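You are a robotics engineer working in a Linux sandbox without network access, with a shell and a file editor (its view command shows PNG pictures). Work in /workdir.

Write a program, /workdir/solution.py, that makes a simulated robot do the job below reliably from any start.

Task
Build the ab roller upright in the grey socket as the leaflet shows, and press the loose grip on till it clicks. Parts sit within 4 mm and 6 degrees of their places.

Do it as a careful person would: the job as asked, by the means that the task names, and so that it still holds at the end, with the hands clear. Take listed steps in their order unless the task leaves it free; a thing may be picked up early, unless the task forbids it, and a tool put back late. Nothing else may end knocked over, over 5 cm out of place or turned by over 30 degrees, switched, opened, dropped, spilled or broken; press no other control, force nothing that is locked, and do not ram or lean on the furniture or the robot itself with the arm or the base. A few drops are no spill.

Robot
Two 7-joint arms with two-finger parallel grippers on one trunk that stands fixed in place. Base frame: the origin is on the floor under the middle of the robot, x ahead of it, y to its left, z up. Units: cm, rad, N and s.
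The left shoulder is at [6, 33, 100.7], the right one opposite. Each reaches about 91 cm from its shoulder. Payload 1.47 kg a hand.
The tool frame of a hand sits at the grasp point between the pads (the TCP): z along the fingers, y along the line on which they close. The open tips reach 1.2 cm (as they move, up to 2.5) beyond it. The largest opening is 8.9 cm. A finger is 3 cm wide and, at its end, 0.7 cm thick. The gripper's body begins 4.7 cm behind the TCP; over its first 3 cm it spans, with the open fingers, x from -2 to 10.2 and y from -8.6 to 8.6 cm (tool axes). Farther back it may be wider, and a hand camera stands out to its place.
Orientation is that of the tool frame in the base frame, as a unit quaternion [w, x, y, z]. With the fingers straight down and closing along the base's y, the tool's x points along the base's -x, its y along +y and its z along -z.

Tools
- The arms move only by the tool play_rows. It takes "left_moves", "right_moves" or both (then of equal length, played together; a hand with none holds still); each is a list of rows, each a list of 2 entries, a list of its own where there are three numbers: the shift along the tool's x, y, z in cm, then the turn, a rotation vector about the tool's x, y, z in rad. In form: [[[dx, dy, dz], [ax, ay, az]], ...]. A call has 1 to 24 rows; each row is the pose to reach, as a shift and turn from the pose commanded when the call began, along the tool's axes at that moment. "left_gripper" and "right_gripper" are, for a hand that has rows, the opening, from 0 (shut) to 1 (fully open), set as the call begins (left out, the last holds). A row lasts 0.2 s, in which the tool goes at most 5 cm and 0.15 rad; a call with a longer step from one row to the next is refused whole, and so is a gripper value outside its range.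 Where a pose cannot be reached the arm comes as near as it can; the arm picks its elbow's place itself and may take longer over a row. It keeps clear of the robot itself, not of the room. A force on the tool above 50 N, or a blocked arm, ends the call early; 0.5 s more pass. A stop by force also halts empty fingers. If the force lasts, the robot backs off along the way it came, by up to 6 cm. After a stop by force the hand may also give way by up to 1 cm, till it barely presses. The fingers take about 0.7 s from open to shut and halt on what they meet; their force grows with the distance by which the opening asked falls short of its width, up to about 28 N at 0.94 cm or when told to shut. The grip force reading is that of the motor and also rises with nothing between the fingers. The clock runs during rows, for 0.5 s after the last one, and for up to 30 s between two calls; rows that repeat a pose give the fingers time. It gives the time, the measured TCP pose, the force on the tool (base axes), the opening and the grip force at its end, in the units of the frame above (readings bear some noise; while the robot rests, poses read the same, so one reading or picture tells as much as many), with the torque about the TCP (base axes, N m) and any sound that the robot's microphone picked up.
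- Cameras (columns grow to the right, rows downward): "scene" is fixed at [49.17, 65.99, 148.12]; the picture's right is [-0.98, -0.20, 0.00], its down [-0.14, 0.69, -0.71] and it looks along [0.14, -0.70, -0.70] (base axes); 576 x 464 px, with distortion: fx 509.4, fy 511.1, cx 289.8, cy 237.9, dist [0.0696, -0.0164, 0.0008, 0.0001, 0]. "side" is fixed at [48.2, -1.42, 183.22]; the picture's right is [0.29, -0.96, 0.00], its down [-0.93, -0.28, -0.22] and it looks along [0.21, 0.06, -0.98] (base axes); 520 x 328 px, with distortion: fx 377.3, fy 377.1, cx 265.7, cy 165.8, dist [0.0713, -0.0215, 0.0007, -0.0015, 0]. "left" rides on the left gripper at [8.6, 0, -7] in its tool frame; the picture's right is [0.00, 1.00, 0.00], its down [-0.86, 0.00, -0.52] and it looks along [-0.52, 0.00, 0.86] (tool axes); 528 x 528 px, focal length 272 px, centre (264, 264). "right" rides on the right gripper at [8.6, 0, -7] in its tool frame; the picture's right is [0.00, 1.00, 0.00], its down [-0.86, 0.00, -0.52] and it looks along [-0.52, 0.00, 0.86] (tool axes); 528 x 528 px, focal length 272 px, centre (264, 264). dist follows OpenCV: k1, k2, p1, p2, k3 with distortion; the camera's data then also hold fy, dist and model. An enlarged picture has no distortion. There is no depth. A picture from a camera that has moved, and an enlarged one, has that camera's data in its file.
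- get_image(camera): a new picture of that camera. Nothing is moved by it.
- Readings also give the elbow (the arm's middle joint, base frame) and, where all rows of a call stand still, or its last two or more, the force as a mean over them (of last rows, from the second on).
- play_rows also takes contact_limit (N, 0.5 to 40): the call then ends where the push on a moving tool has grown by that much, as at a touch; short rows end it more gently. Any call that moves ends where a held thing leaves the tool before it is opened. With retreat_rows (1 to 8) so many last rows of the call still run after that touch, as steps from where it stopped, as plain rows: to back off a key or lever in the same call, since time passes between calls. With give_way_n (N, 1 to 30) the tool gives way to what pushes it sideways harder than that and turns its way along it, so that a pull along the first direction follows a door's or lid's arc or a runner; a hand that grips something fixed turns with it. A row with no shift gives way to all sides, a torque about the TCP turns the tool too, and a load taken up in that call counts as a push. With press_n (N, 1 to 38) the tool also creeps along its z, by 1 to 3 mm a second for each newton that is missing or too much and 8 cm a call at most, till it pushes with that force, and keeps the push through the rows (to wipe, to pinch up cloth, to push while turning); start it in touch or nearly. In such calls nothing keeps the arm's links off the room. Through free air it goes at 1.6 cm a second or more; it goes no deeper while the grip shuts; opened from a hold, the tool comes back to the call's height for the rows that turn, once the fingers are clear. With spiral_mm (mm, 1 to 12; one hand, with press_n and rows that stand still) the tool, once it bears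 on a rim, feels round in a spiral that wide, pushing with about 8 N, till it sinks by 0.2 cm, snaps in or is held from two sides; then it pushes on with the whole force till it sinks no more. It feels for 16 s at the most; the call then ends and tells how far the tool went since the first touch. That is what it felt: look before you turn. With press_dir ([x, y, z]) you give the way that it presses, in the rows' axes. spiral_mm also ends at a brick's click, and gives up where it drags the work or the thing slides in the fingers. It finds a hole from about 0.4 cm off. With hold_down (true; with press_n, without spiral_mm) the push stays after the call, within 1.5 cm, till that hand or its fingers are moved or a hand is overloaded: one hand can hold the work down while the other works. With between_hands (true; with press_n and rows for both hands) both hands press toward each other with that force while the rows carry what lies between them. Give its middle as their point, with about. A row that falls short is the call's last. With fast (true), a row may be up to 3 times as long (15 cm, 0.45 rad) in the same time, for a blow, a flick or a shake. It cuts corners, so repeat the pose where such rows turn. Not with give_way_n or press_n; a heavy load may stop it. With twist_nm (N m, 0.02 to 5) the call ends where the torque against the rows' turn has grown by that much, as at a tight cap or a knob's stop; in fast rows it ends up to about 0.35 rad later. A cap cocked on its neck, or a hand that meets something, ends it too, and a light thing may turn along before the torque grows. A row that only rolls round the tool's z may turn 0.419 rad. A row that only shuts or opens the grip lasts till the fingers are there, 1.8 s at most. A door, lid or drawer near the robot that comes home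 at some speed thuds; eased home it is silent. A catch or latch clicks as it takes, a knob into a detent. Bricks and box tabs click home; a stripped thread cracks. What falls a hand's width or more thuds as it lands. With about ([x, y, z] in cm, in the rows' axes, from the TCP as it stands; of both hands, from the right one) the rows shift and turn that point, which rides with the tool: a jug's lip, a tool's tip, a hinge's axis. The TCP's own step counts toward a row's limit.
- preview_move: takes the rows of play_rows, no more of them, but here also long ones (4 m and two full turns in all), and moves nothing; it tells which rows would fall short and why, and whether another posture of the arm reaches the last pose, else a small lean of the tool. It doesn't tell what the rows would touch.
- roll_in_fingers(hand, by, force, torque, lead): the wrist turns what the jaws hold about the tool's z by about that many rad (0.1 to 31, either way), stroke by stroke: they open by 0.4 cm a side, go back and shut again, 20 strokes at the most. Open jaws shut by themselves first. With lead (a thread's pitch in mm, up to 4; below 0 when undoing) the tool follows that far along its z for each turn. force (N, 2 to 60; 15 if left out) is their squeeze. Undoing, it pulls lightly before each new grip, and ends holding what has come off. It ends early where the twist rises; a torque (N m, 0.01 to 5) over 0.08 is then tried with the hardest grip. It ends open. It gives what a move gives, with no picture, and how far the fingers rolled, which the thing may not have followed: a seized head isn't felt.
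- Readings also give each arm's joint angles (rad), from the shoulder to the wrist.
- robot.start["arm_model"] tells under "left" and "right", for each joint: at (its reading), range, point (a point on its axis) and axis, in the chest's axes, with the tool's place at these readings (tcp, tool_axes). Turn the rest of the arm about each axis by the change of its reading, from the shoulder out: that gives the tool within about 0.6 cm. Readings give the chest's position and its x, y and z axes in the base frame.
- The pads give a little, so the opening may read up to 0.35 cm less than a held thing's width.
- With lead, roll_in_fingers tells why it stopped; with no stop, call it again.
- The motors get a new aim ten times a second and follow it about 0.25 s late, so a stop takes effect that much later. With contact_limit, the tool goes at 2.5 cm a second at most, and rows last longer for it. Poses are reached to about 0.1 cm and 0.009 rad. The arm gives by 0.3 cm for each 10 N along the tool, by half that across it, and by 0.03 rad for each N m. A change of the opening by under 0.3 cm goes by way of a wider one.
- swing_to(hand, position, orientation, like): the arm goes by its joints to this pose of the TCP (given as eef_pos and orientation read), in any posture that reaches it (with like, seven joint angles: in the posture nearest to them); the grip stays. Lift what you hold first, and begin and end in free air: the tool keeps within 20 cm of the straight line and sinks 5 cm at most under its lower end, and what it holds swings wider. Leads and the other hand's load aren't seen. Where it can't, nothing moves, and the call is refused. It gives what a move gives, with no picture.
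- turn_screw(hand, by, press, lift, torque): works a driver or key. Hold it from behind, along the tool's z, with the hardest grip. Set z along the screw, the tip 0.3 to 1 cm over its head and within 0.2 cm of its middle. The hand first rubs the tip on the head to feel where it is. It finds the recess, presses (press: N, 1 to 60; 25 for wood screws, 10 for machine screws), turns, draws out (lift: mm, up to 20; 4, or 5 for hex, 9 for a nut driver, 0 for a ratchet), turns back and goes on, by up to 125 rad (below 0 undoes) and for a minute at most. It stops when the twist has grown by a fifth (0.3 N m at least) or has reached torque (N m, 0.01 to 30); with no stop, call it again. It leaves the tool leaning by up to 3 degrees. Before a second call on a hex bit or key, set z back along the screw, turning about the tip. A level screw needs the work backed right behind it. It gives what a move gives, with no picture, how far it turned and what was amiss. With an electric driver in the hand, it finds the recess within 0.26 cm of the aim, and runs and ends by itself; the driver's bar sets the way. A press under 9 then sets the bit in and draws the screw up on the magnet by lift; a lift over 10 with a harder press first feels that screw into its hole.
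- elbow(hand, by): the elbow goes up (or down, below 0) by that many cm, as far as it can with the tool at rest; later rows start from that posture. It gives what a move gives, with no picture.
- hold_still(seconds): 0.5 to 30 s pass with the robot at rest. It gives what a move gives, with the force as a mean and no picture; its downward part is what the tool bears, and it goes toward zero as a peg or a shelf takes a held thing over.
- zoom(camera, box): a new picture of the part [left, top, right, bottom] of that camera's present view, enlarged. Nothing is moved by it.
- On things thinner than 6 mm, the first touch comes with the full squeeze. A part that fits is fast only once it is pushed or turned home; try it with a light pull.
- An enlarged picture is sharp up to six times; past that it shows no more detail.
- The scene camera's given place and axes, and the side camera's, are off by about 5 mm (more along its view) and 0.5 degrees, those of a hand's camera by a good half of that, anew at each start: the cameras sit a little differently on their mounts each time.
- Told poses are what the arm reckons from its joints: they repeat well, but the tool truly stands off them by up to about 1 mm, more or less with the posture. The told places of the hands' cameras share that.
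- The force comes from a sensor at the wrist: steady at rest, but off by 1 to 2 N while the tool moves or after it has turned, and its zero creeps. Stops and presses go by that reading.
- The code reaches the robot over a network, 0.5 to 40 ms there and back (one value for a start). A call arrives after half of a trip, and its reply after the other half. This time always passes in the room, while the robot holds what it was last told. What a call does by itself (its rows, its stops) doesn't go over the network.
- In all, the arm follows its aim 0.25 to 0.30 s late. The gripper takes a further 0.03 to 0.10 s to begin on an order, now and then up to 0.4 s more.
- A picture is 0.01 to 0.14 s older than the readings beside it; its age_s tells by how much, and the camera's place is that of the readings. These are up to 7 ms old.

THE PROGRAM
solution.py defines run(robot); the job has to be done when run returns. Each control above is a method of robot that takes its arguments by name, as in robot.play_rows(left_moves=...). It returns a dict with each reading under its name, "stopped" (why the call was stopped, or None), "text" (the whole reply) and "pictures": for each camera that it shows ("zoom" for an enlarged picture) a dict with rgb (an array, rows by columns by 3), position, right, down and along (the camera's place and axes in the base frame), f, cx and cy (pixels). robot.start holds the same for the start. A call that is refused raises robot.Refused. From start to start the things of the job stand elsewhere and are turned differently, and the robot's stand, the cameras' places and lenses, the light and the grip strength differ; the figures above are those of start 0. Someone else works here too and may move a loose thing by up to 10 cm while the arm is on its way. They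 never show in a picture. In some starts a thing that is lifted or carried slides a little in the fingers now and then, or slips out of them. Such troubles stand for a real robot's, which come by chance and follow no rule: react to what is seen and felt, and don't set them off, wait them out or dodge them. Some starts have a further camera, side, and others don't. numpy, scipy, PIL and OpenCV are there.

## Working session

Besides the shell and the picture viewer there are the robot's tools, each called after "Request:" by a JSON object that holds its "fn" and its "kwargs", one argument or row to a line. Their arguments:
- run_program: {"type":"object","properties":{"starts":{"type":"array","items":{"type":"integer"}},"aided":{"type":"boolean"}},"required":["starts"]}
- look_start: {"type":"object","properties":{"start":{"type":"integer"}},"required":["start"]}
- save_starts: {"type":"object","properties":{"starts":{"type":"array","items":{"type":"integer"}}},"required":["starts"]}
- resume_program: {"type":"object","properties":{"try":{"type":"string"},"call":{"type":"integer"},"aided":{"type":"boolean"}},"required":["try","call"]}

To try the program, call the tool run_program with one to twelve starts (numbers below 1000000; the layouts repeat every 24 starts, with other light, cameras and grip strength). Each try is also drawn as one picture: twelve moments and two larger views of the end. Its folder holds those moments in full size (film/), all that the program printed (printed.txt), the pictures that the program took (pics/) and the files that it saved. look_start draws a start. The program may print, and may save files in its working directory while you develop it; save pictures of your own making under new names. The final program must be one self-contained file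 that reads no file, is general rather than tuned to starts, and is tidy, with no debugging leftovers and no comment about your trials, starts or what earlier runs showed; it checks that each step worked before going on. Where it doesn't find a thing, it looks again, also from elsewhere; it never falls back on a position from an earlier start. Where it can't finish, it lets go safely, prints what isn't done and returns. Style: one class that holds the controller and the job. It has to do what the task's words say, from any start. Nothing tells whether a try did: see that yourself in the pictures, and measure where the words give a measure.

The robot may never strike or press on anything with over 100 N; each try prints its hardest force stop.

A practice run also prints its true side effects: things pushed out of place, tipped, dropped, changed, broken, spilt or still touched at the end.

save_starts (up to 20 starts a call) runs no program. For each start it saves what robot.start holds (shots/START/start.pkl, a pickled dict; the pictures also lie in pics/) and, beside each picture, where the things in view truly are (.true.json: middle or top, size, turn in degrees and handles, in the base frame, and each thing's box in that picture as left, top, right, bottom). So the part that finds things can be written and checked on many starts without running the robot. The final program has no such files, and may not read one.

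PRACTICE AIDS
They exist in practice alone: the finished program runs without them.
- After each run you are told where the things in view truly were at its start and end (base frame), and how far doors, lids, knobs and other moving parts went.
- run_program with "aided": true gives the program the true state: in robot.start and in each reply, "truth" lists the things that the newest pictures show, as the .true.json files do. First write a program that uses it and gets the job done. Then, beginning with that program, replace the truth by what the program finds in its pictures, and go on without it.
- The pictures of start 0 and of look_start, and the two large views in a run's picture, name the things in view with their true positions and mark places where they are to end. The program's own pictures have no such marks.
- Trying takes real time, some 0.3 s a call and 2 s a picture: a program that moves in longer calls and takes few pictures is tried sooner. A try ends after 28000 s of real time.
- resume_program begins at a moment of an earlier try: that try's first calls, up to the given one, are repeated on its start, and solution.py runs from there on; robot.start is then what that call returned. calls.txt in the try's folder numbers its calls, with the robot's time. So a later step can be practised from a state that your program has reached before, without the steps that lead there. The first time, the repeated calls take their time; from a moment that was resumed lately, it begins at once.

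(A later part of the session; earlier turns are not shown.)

```bash
cd /workdir && wc -l dev/main.py && sed -n 1,520p dev/main.py
```

```text
986 dev/main.py
"""Builds the ab roller in its socket: axle, ring, two wheels, ring, and the loose grip.

Lengths are in cm and angles in rad. A pose is a 4 x 4 matrix. A part's frame has its origin in
the middle of the face that is lowest in the finished roller, its z along the axle and, for a
wheel, its x along a spoke. The hands work leaning forward with the camera on top, so that the
axle passes in front of the gripper and the camera looks down on what the fingers hold.
"""
from itertools import product
from types import SimpleNamespace as Bag

import cv2
import numpy as np
from numpy.linalg import inv, norm
from scipy.spatial import cKDTree
from scipy.spatial.transform import Rotation

UP = np.array([0.0, 0.0, 1.0])
SIDE = {"left": 1, "right": -1}
OTHER = {"left": "right", "right": "left"}
TABLE = Bag(z=74.0, front=48.0, back=89.0, right=-66.0, left=55.0)   # up to the leaflet
WIDEST = 8.9

# The parts. A profile is the (radius, height) polygon of what shows the part's colour.
GRIP_PROFILE = [(0, 0), (2.08, 0), (2.08, 0.4), (1.49, 0.4), (1.49, 10.1), (1.2, 10.5), (0, 10.5)]
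KINDS = {
    "socket": Bag(colour="grey", height=5.0, size=4.0, profile=[(0, 0), (2.7, 0), (2.7, 5), (0, 5)]),
    "axle": Bag(colour="red", height=10.5, size=6.0, width=1.6, opening=5.0,
                profile=[(r, 10.5 - z) for r, z in reversed(GRIP_PROFILE)]),
    "ring": Bag(colour="yellow", height=1.0, size=2.0, width=3.8, opening=5.2,
                profile=[(1.0, 0), (1.85, 0), (1.9, 0.05), (1.9, 0.95), (1.85, 1), (1.0, 1),
                         (0.85, 0.85), (0.85, 0.15)]),
    "wheel": Bag(colour="blue", height=3.0, size=8.0, width=1.7, opening=3.6,
                 profile=[(1.0, 0), (1.9, 0), (1.9, 2.95), (1.85, 3), (1.0, 3), (0.85, 2.85),
                          (0.85, 0.15)]),
    "grip": Bag(colour="red", height=10.5, size=6.0, width=3.0, opening=6.0, profile=GRIP_PROFILE),
}
STEPS = ("axle", "ring", "wheel", "wheel", "ring", "grip")
AXLE_LENGTH = 26.1
PLATE_HEIGHT = 1.5
SPOKE_PITCH = 2 * np.pi / 5

# The hand camera as drawn (columns: right, down, along, place), and the edges of one wide open
# finger that it sees in outline (start, end, outward), in the tool frame.
MOUNT = np.array([[0, -0.8561, -0.5168, 8.6], [1, 0, 0, 0], [0, -0.5168, 0.8561, -7.0], [0, 0, 0, 1]])
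CAMERA_LEAN = 0.543
FINGER_EDGES = np.array([[(1.61, 5.12, -0.1), (1.61, 5.12, 0.6), (0, 1, 0)],
                         [(-0.95, 4.435, 1.025), (1.05, 4.435, 1.025), (0, -1, 1)],
                         [(-1.41, 4.436, -2.2), (-1.41, 4.436, 0.5), (-1, -1, 0)],
                         [(1.44, 4.7, 1.115), (1.44, 5.0, 1.115), (0, 0, 1)],
                         [(0.84, 5.796, -2.2), (0.84, 5.796, -0.8), (0, 1, 0)]])


# ---------------------------------------------------------------- poses

def unit(v):
    v = np.asarray(v, float)
    return v / np.maximum(norm(v, axis=-1, keepdims=True), 1e-9)


def rotation(vector):
    return cv2.Rodrigues(np.asarray(vector, float))[0]


def rotation_vector(matrix):
    return Rotation.from_matrix(matrix[:3, :3]).as_rotvec()


def wrap(angle, period=2 * np.pi):
    return (angle + period / 2) % period - period / 2


def heading(angle):
    angle = np.asarray(angle, float)
    return np.stack([np.cos(angle), np.sin(angle), 0 * angle], -1)


def azimuth(v):
    return np.arctan2(v[1], v[0])


def make_pose(at, axes=np.eye(3)):
    pose = np.eye(4)
    pose[:3, :3], pose[:3, 3] = axes, at
    return pose


def carry(pose, points):
    return np.asarray(points, float) @ pose[:3, :3].T + pose[:3, 3]


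def shifted(pose, by):
    return make_pose(pose[:3, 3] + by, pose[:3, :3])


def turned(pose, vector, about):
    spin = rotation(vector)
    return make_pose(about + spin @ (pose[:3, 3] - about), spin @ pose[:3, :3])


def slant(pose):
    """The angle between a pose's z and straight up."""
    return np.arccos(np.clip(pose[2, 2], -1, 1))


def leaning(toward, lean):
    """Tool axes, camera on top, with the fingers leaning from straight down toward an azimuth."""
    z = heading(toward) * np.sin(lean) - UP * np.cos(lean)
    x = heading(toward) * np.cos(lean) + UP * np.sin(lean)
    return np.c_[x, np.cross(z, x), z]


def between(poses, step, turn=0.11):
    """Poses along straight legs through the given ones, without the first."""
    out = []
    for a, b in zip(poses, poses[1:]):
        shift, spin = b[:3, 3] - a[:3, 3], rotation_vector(inv(a) @ b)
        count = int(np.ceil(max(norm(shift) / step, norm(spin) / turn, 1)))
        out += [make_pose(a[:3, 3] + shift * s, a[:3, :3] @ rotation(spin * s))
                for s in np.arange(1, count + 1) / count]
    return out


# ---------------------------------------------------------------- arm and shapes

def forward(arm, joints):
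    """The tool's pose, and a point and the axis of each joint."""
    chain, points, axes = make_pose(arm.base), [], []
    for point, axis, angle in zip(arm.point, arm.axis, joints - arm.at):
        points.append(carry(chain, point))
        axes.append(chain[:3, :3] @ axis)
        spin = rotation(axis * angle)
        chain = chain @ make_pose(point - spin @ point, spin)
    return chain @ arm.tool, np.array(points), np.array(axes)


def inverse(arm, pose, joints=None):
    """Joint angles for a pose, near the given ones or else with the elbow up; None if out of reach."""
    tidy_rounds = 25 if joints is None else 0
    joints = np.array([0, 0.2, 0, 2.0, 0, 0.3, 0] if joints is None else joints, float)
    for i in range(tidy_rounds + 20):
        tool, points, axes = forward(arm, joints)
        error = np.r_[(pose - tool)[:3, 3] / 30, rotation_vector(pose[:3, :3] @ tool[:3, :3].T)]
        if i >= tidy_rounds and norm(error) < 2e-3:
            return joints
        jacobian = np.r_[np.cross(axes, tool[:3, 3] - points).T / 30, axes.T]
        solve = jacobian.T @ inv(jacobian @ jacobian.T + 1e-3 * np.eye(6))
        change = solve @ error
        if i < tidy_rounds:
            change -= (np.eye(7) - solve @ jacobian) @ (joints * [0, 0, 0.4, 0, 0.1, 0, 0])
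        change *= min(1, 0.4 / (np.abs(change).max() + 1e-9))
        joints = np.clip(joints + change, arm.range[:, 0] + 0.06, arm.range[:, 1] - 0.06)
    return None


def fingertip(opening):
    """How far the fingertips reach beyond the grasp point."""
    return np.sqrt(5.5 ** 2 - (opening / 2 - 0.9) ** 2) - 3.05


def hand_boxes(opening):
    """The hand as boxes (low corner, high corner) in the tool frame; the first two are the pads."""
    finger = np.array([[(-1.5, 0, -4.1), (1.5, 0.7, 0)], [(-0.8, 0.2, -5.2), (0.8, 1.4, -0.9)],
                       [(-1.3, 0.2, -7.5), (1.3, 3.0, -4.4)], [(-0.7, 3.0, -10), (0.7, 5.1, -5.9)]])
    finger += (0, opening / 2, fingertip(opening))
    both = np.stack([finger, np.sort(finger * (1, -1, 1), axis=1)], 1).reshape(-1, 2, 3)
    body = [[(-2.5, -5.1, -8.4), (2.5, 5.1, -4.8)], [(-3.8, -5.3, -19), (3.8, 5.3, -8.4)],
            [(-5.6, -2.2, -12.1), (-3.2, 2.2, -8.4)], [(7.5, -1.4, -10), (9.8, 1.4, -6.8)],
            [(3.0, -1.4, -13), (10.9, 1.4, -8.4)]]
    return np.concatenate([both, body])


def box_corners(boxes):
    return np.concatenate([boxes[:, pick, (0, 1, 2)] for pick in product((0, 1), repeat=3)])


def box_distance(boxes, points):
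    """The least distance from any of the points to any of the boxes, below 0 inside."""
    if len(points) == 0:
        return np.inf
    out = np.maximum(boxes[:, None, 0] - points, points - boxes[:, None, 1])
    return (norm(out.clip(0), axis=-1) + out.max(-1).clip(None, 0)).min()


def behind_boxes(boxes, eye, points):
    """Which points the boxes hide from the eye."""
    way = points - eye
    way[np.abs(way) < 1e-9] = 1e-9
    ends = (boxes[:, :, None] + np.array([-0.12, 0.12])[:, None, None] - eye) / way
    enter, leave = ends.min(1).max(-1), ends.max(1).min(-1)
    return ((enter < leave) & (enter < 1) & (enter > 0)).any(0)


def segment_distance(a, b, points):
    along = ((points - a) @ (b - a) / ((b - a) @ (b - a))).clip(0, 1)
    return norm(points - a - along[:, None] * (b - a), axis=1)


def block(low, high):
    """Points that fill a box."""
    return np.array(list(product(*(np.linspace(a, b, int((b - a) / 0.8) + 2) for a, b in zip(low, high)))))


def tube(radius, low, high):
    """Points on an upright cylinder."""
    rim = radius * heading(np.linspace(0, 2 * np.pi, int(radius * 10) + 4, endpoint=False))
    return np.concatenate([rim + z * UP for z in np.linspace(low, high, int((high - low) / 0.8) + 2)])


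SURFACES = {
    "socket": np.r_[tube(2.7, 0, 5), tube(1.6, 4.9, 5), block((-7, -6, -PLATE_HEIGHT), (7, 6, 0))],
    "rest": np.r_[block((-10, -3, 0.5), (10, 3, 0.6)), block((-9.6, -2.5, 1), (-8.2, 2.5, 3.5)),
                  block((8.2, -2.5, 1), (9.6, 2.5, 3.5))],
    "axle": np.r_[tube(1.5, 0, 10), tube(2.1, 10.1, 10.5), tube(0.8, 10.5, AXLE_LENGTH)],
    "ring": np.r_[tube(1.9, 0, 1), tube(0.9, 0, 1)],
    "wheel": np.concatenate([tube(8, 0, 3), tube(6.5, 0, 3), tube(1.9, 0, 3)] + [
        block((1.9, -0.45, 0.4), (6.5, 0.45, 2.6)) @ rotation(UP * SPOKE_PITCH * i).T for i in range(5)]),
    "grip": np.r_[tube(2.1, 0, 0.4), tube(1.5, 0.4, 10.5), tube(0.6, 10.4, 10.5)],
}


def surface(part):
    return carry(part.pose, SURFACES[part.kind])


def middle(part):
    """The middle of what shows the part's colour."""
    return carry(part.pose, UP * KINDS[part.kind].height / 2)


# ---------------------------------------------------------------- pictures

def make_view(picture, pose, gain):
    """A picture with its camera's pose and a mask for each colour of the job."""
    rgb = cv2.GaussianBlur(picture["rgb"] * np.float32(gain / 255), (0, 0), 0.7)
    hue, saturation, value = cv2.split(cv2.cvtColor(rgb, cv2.COLOR_RGB2HSV))
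    value = value / np.percentile(value, 85)
    yellow = (hue > 39) & (hue < 66) & (saturation > 0.52) & (value > 0.2)
    wood = (hue > 20) & (hue < 48) & (saturation > 0.27) & (value > 0.2) & ~yellow
    masks = {"red": ((hue < 15) | (hue > 340)) & (saturation > 0.42) & (value > 0.18),
             "blue": (hue > 205) & (hue < 250) & (saturation > 0.4) & (value > 0.22),
             "yellow": yellow, "wood": wood, "grey": (value < 0.6) & ~wood, "black": value < 0.4}
    return Bag(rgb=rgb, masks=masks, pose=pose, eye=pose[:3, 3], f=picture["f"],
               centre=np.array([picture["cx"], picture["cy"]]) - 0.5, hands=[])


def project(view, points):
    local = (points - view.pose[:3, 3]) @ view.pose[:3, :3]
    return view.centre + view.f * local[..., :2] / np.maximum(local[..., 2:], 0.1)


def on_level(view, pixels, z):
    """Where the rays of the pixels meet the height z."""
    flat = (np.asarray(pixels, float) - view.centre) / view.f
    rays = np.concatenate([flat, np.ones_like(flat[..., :1])], -1) @ view.pose[:3, :3].T
    return view.eye + rays * (z - view.eye[2]) / np.minimum(rays[..., 2:], -1e-3)


def sample(image, pixels):
    pixels = pixels.astype(np.float32)
    return cv2.remap(image, pixels[..., 0], pixels[..., 1], cv2.INTER_LINEAR, borderMode=cv2.BORDER_REPLICATE)


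def shows(view, colour, pixels):
    return sample(view.masks[colour].view(np.uint8), pixels) > 0


def visible(view, points):
    """Which points lie in the picture and behind neither hand."""
    pixels = project(view, points)
    seen = ((pixels > 4) & (pixels < np.array(view.rgb.shape[1::-1]) - 5)).all(-1)
    for to_tool, boxes in view.hands:
        seen &= ~behind_boxes(boxes, carry(to_tool, view.eye), carry(to_tool, points))
    return seen


def patches(view, mask, z, least):
    """The patches of a mask, laid on the height z, that cover at least so many cm2 of the table."""
    mask = cv2.morphologyEx(mask.view(np.uint8), cv2.MORPH_OPEN, np.ones((3, 3), np.uint8))
    count, labels, stats, _ = cv2.connectedComponentsWithStats(mask)
    for i in range(1, count):
        if stats[i, cv2.CC_STAT_AREA] > 25:
            points = on_level(view, np.argwhere(labels == i)[:, ::-1], z)
            depth = (points - view.eye) @ view.pose[:3, 2]
            area = (depth ** 3).sum() / (view.eye[2] - z) / view.f ** 2
            x, y, _ = points.mean(0)
            if area > least and TABLE.front - 3 < x < TABLE.back + 2 and TABLE.right < y < TABLE.left:
                yield points


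def edge_normals(points, tangents, outward, eye):
    normals = unit(np.cross(tangents, eye - points))
    return normals * np.sign((normals * outward).sum(-1, keepdims=True))


def revolved_outline(profile, eye):
    """Points and outward normals on the outline of a profile turned about z, as the eye sees it."""
    profile = np.array(profile, float)
    sides = np.roll(profile, -1, 0) - profile
    faces = unit(np.c_[sides[:, 1], -sides[:, 0]])
    around = heading(np.linspace(0, 2 * np.pi, 60, endpoint=False))
    points, normals = [], []
    for i, (radius, z) in enumerate(profile):
        if radius > 0:
            rim = radius * around + z * UP
            a, b = (face[0] * around + face[1] * UP for face in (faces[i - 1], faces[i]))
            facing_a, facing_b = (((eye - rim) * face).sum(1, keepdims=True) for face in (a, b))
            edge = (facing_a * facing_b < 0)[:, 0]
            points.append(rim[edge])
            normals.append(unit(a * np.abs(facing_b) + b * np.abs(facing_a))[edge])
        count = int(abs(sides[i, 1]) / 0.2)
        if count:
            cosine = (radius - faces[i, 1] * (eye[2] - z) / faces[i, 0]) / max(norm(eye[:2]), 1e-6)
            if abs(cosine) < 1:
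                line = profile[i] + sides[i] * ((np.arange(count) + 0.5) / count)[:, None]
                for out in heading(azimuth(eye) + np.arccos(cosine) * np.array([-1, 1])):
                    points.append(line[:, :1] * out + line[:, 1:] * UP)
                    normals.append(np.tile(faces[i, 0] * out + faces[i, 1] * UP, (count, 1)))
    points, normals = np.concatenate(points), np.concatenate(normals)
    size = profile.max(0) + 0.2
    solid = np.zeros((size[::-1] * 100).astype(int), np.uint8)
    cv2.fillPoly(solid, [np.round((profile + (0, 0.1)) * 100).astype(np.int32)], 1)
    steps = np.linspace(-1, 1, 121)[:, None] * np.hypot(2 * size[0], size[1])
    rays = (points + 0.04 * normals)[:, None] + steps * unit(eye - points)[:, None]
    free = ~sample(solid, np.stack([norm(rays[..., :2], axis=-1), rays[..., 2] + 0.1], -1) * 100).any(1)
    return points[free], normals[free]


def outline(kind, eye):
    """The outline of a part's colour, or of the open fingers, in its own frame."""
    if kind == "fingers":
        edges = np.repeat(np.r_[FINGER_EDGES, FINGER_EDGES * (1, -1, 1)], 12, axis=0)
        along = edges[:, 1] - edges[:, 0]
        points = edges[:, 0] + along * np.tile(np.linspace(0, 1, 12), 10)[:, None]
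        return points, edge_normals(points, along, edges[:, 2], eye)
    points, normals = revolved_outline(KINDS[kind].profile, eye)
    if kind == "axle":
        rod = np.array([[(-0.75, -0.75, 10.7), (0.75, 0.75, AXLE_LENGTH)]])
        free = ~behind_boxes(rod, eye, points)
        return points[free], normals[free]
    if kind == "wheel":
        out = heading(np.linspace(0, 2 * np.pi, 150, endpoint=False))
        rim = 7.35 * out + 3 * UP
        off_spoke = np.abs(wrap(np.arctan2(points[:, 1], points[:, 0]), SPOKE_PITCH)) > 0.35
        return (np.r_[points[off_spoke], rim],
                np.r_[normals[off_spoke], edge_normals(rim, np.cross(UP, out), out, eye)])
    return points, normals


def find_edges(view, colour, points, normals, reach):
    """How far along each normal the colour ends, whether it does, and the pixels in a cm there."""
    pixels = project(view, points)
    way = (project(view, points + 0.01 * normals) - pixels) / 0.01
    scale = np.maximum(norm(way, axis=1), 1e-3)
    way /= scale[:, None]
    span = int(np.clip(reach * np.median(scale), 3, 200)) + 2
    steps = np.arange(-span, span + 1)
    inside = shows(view, colour, pixels[:, None] + steps[:, None] * way[:, None])
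    ends = inside[:, :-3] & inside[:, 1:-2] & ~inside[:, 2:-1] & ~inside[:, 3:]
    places = steps[1:-2] + 0.5
    best = places[np.where(ends, np.abs(places), np.inf).argmin(1)]
    strip = sample(view.rgb, pixels[:, None] + (best[:, None] + np.arange(-3, 4))[..., None] * way[:, None])
    if colour not in ("black", "grey"):
        strip -= strip.mean(-1, keepdims=True)
    contrast = strip[:, 0] - strip[:, -1]
    share = np.einsum("nkc,nc->nk", strip - strip[:, -1:], contrast) / ((contrast ** 2).sum(1)[:, None] + 1e-6)
    best = best + np.clip(share.clip(0, 1).sum(1) - 3.5, -2, 2)
    return best / scale, ends.any(1), scale


def fit(views, kind, pose, shift=3.0, turn=0.5, frame=None, reach=1.0):
    """Fits an outline to the pictures, beginning at a pose.

    shift and turn tell how far off that pose may be, along and about the axes of frame (if left
    out: the base's axes, at the part's middle). The result's support is the share of the outline
    that was found, in the picture that agrees least.
    """
    colour = "black" if kind == "fingers" else KINDS[kind].colour
    if frame is None:
        frame = make_pose(middle(Bag(kind=kind, pose=pose)))
    prior = np.zeros((6, 6))
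    prior[:3, :3], prior[3:, 3:] = (frame[:3, :3] / np.square(s) @ frame[:3, :3].T for s in (shift, turn))
    pivot, total = frame[:3, 3], np.zeros(6)
    for search in np.geomspace(reach, 0.12, 10):
        rows, tried = [], []
        for i, view in enumerate(views):
            points, normals = outline(kind, carry(inv(pose), view.eye))
            points, normals = carry(pose, points), normals @ pose[:3, :3].T
            seen = visible(view, points)
            points, normals = points[seen], normals[seen]
            tried.append(len(points))
            if len(points):
                offset, found, scale = find_edges(view, colour, points, normals, search)
                rows += list(np.c_[normals, np.cross(points - pivot, normals), offset,
                                   np.hypot(0.5 / scale, 0.015), np.full(len(points), i)][found])
        if len(rows) < 12:
            return Bag(kind=kind, pose=pose, support=0.0)
        rows = np.array(rows)
        jacobian, (offset, noise, source) = rows[:, :6], rows[:, 6:].T
        width, change = np.maximum(2 * noise, search / 3), np.zeros(6)
        for _ in range(5):
            weight = 0.25 / (width ** 2 + (offset - jacobian @ change) ** 2)
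            change = np.linalg.solve(jacobian.T @ (jacobian * weight[:, None]) + prior,
                                     jacobian.T @ (weight * offset) - prior @ total)
        total += change
        pose, pivot = shifted(turned(pose, change[3:], pivot), change[:3]), pivot + change[:3]
    agrees = np.abs(offset - jacobian @ change) < np.maximum(3 * noise, 0.1)
    support = min((agrees[source == i].sum() / n for i, n in enumerate(tried) if n >= 20), default=0.0)
    return Bag(kind=kind, pose=pose, support=support)


def with_spokes(view, wheel):
    """The wheel, turned the least way about its axis that lays its x along a spoke."""
    angles = np.radians(np.arange(360))
    points = carry(wheel.pose, np.linspace(3, 5.6, 6)[:, None, None] * heading(angles) + 1.5 * UP)
    blue = shows(view, "blue", project(view, points))
    spin = np.angle((blue * np.exp(5j * angles)).sum()) / 5
    return Bag(kind="wheel", pose=wheel.pose @ make_pose((0, 0, 0), rotation(UP * spin)), support=wheel.support)


def lying_pose(at, direction):
    """The pose of a red grip that lies level with its middle at a place."""
    return make_pose(at - 5.25 * direction, np.c_[-UP, np.cross(UP, direction), direction])


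def rod_contrast(view, axle):
    """How much the picture differs along the axle's steel rod from what lies beside it."""
    line = carry(axle.pose, np.linspace(12, AXLE_LENGTH - 1, 24)[:, None] * UP)
    across = unit(np.cross(axle.pose[:3, 2], view.eye - line))
    offsets = np.array([-1.5, 1.5, -0.5, -0.25, 0, 0.25, 0.5])[:, None, None]
    strip = sample(view.rgb, project(view, line + offsets * across))
    difference = np.minimum(norm(strip[2:] - strip[0], axis=-1), norm(strip[2:] - strip[1], axis=-1))
    return np.median(difference.max(0) / (norm(strip[:2], axis=-1).mean(0) + 0.01))


def find_parts(view, covered, with_axle):
    """All loose parts in a picture, leaving out the covered pixels."""
    parts = []
    for kind, least in (("ring", 2.5), ("wheel", 25)):
        height = KINDS[kind].height
        for points in patches(view, view.masks[KINDS[kind].colour] & ~covered, TABLE.z + 0.8 * height, least):
            centre, radius = cv2.minEnclosingCircle(points[:, :2].astype(np.float32))
            if radius < 1.8 * KINDS[kind].size:
                part = fit([view], kind, make_pose((*centre, TABLE.z)), turn=0.15, reach=KINDS[kind].size / 4)
                parts.append(with_spokes(view, part) if kind == "wheel" else part)
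    for points in patches(view, view.masks["red"] & ~covered, TABLE.z + 2.5, 7):
        centre = points.mean(0)
        length = unit(np.r_[np.linalg.eigh(np.cov(points[:, :2].T))[1][:, 1], 0])
        away = unit((centre - view.eye) * (1, 1, 0))
        foot = on_level(view, project(view, centre + away * ((points - centre) @ away).min()), TABLE.z) + 2.1 * away
        guesses = [fit([view], "grip", make_pose(foot), (2, 2, 0.2), 0.02)]
        guesses += [fit([view], "grip", lying_pose(centre, way), (2, 2, 1), (0.05, 0.05, 0.3))
                    for way in (length, -length)]
        part = max(guesses, key=lambda guess: guess.support)
        axle = Bag(kind="axle", pose=part.pose @ make_pose(10.5 * UP, np.diag([1, -1, -1])), support=part.support)
        parts.append(axle if with_axle and slant(part.pose) > 0.7 and rod_contrast(view, axle) > 0.2 else part)
    return parts


# ---------------------------------------------------------------- the job

class RollerBuilder:
    """Drives the robot through the leaflet's steps. A step that goes wrong raises RuntimeError."""

    def __init__(self, robot):
        self.robot = robot
        self.readings = robot.start
        self.arms, self.cameras = {}, {}
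        for hand in SIDE:
            model, picture = robot.start["arm_model"][hand], robot.start["pictures"][hand]
            self.arms[hand] = Bag(base=robot.start["chest position"], at=np.array(model["at"]),
                                  point=np.array(model["point"]), axis=unit(model["axis"]),
                                  range=np.array(model["range"]),
                                  tool=make_pose(model["tcp"], np.array(model["tool_axes"]).T))
            self.cameras[hand] = Bag(mount=MOUNT, gain=np.ones(3), f=picture["f"], width=picture["rgb"].shape[1],
                                     centre=np.array([picture["cx"], picture["cy"]]))
        self.sockets = {}                  # the socket's pose as each hand has measured it
        self.fixtures = []                 # the socket on its plate, and the axle's rest
        self.stack = []                    # the parts that are built in
        self.loose = []                    # the parts last seen on the table
        self.held = None                   # the part in a hand, with its pose in the tool frame
        self.clicked = False

    # ------------------------------------------------------------ readings and plain moves

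    def tool(self, hand):
        w, x, y, z = self.readings[hand + "_orientation"]
        return make_pose(self.readings[hand + "_eef_pos"], Rotation.from_quat([x, y, z, w]).as_matrix())

    def opening(self, hand):
        return float(np.clip(self.readings[hand + "_grip_width"], 0, WIDEST))

    def joints(self, hand):
        return np.array(self.readings[hand + "_joint angles"])

    def bearing(self, hand, point):
        """The azimuth from the hand's shoulder to a point."""
        return azimuth(np.asarray(point) - self.arms[hand].base - self.arms[hand].point[0])

    def move(self, hand, *poses, step=2.5, opening=None, settle=1, **options):
        """Takes the tool along straight legs, a step a row. Returns why it was stopped, or None."""
        path = between([self.tool(hand), *poses], step)
        path += path[-1:] * settle
        if opening is not None:
            options[hand + "_gripper"] = opening / WIDEST
        for chunk in np.array_split(np.array(path), -(-len(path) // 24)):
            to_tool = inv(self.tool(hand))
            rows = [[(to_tool @ pose)[:3, 3].tolist(), rotation_vector(to_tool @ pose).tolist()] for pose in chunk]
            self.readings = self.robot.play_rows(**{hand + "_moves": rows}, **options)
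            if self.readings["stopped"]:
                return self.readings["stopped"]
        return None

    def set_fingers(self, hand, opening):
        rows = [[[0, 0, 0], [0, 0, 0]]] * 4
        self.readings = self.robot.play_rows(**{hand + "_moves": rows, hand + "_gripper": opening / WIDEST})

    # ------------------------------------------------------------ keeping clear

    def obstacles(self, without=None):
        parts = [part for part in self.fixtures + self.stack + self.loose if part is not without]
```

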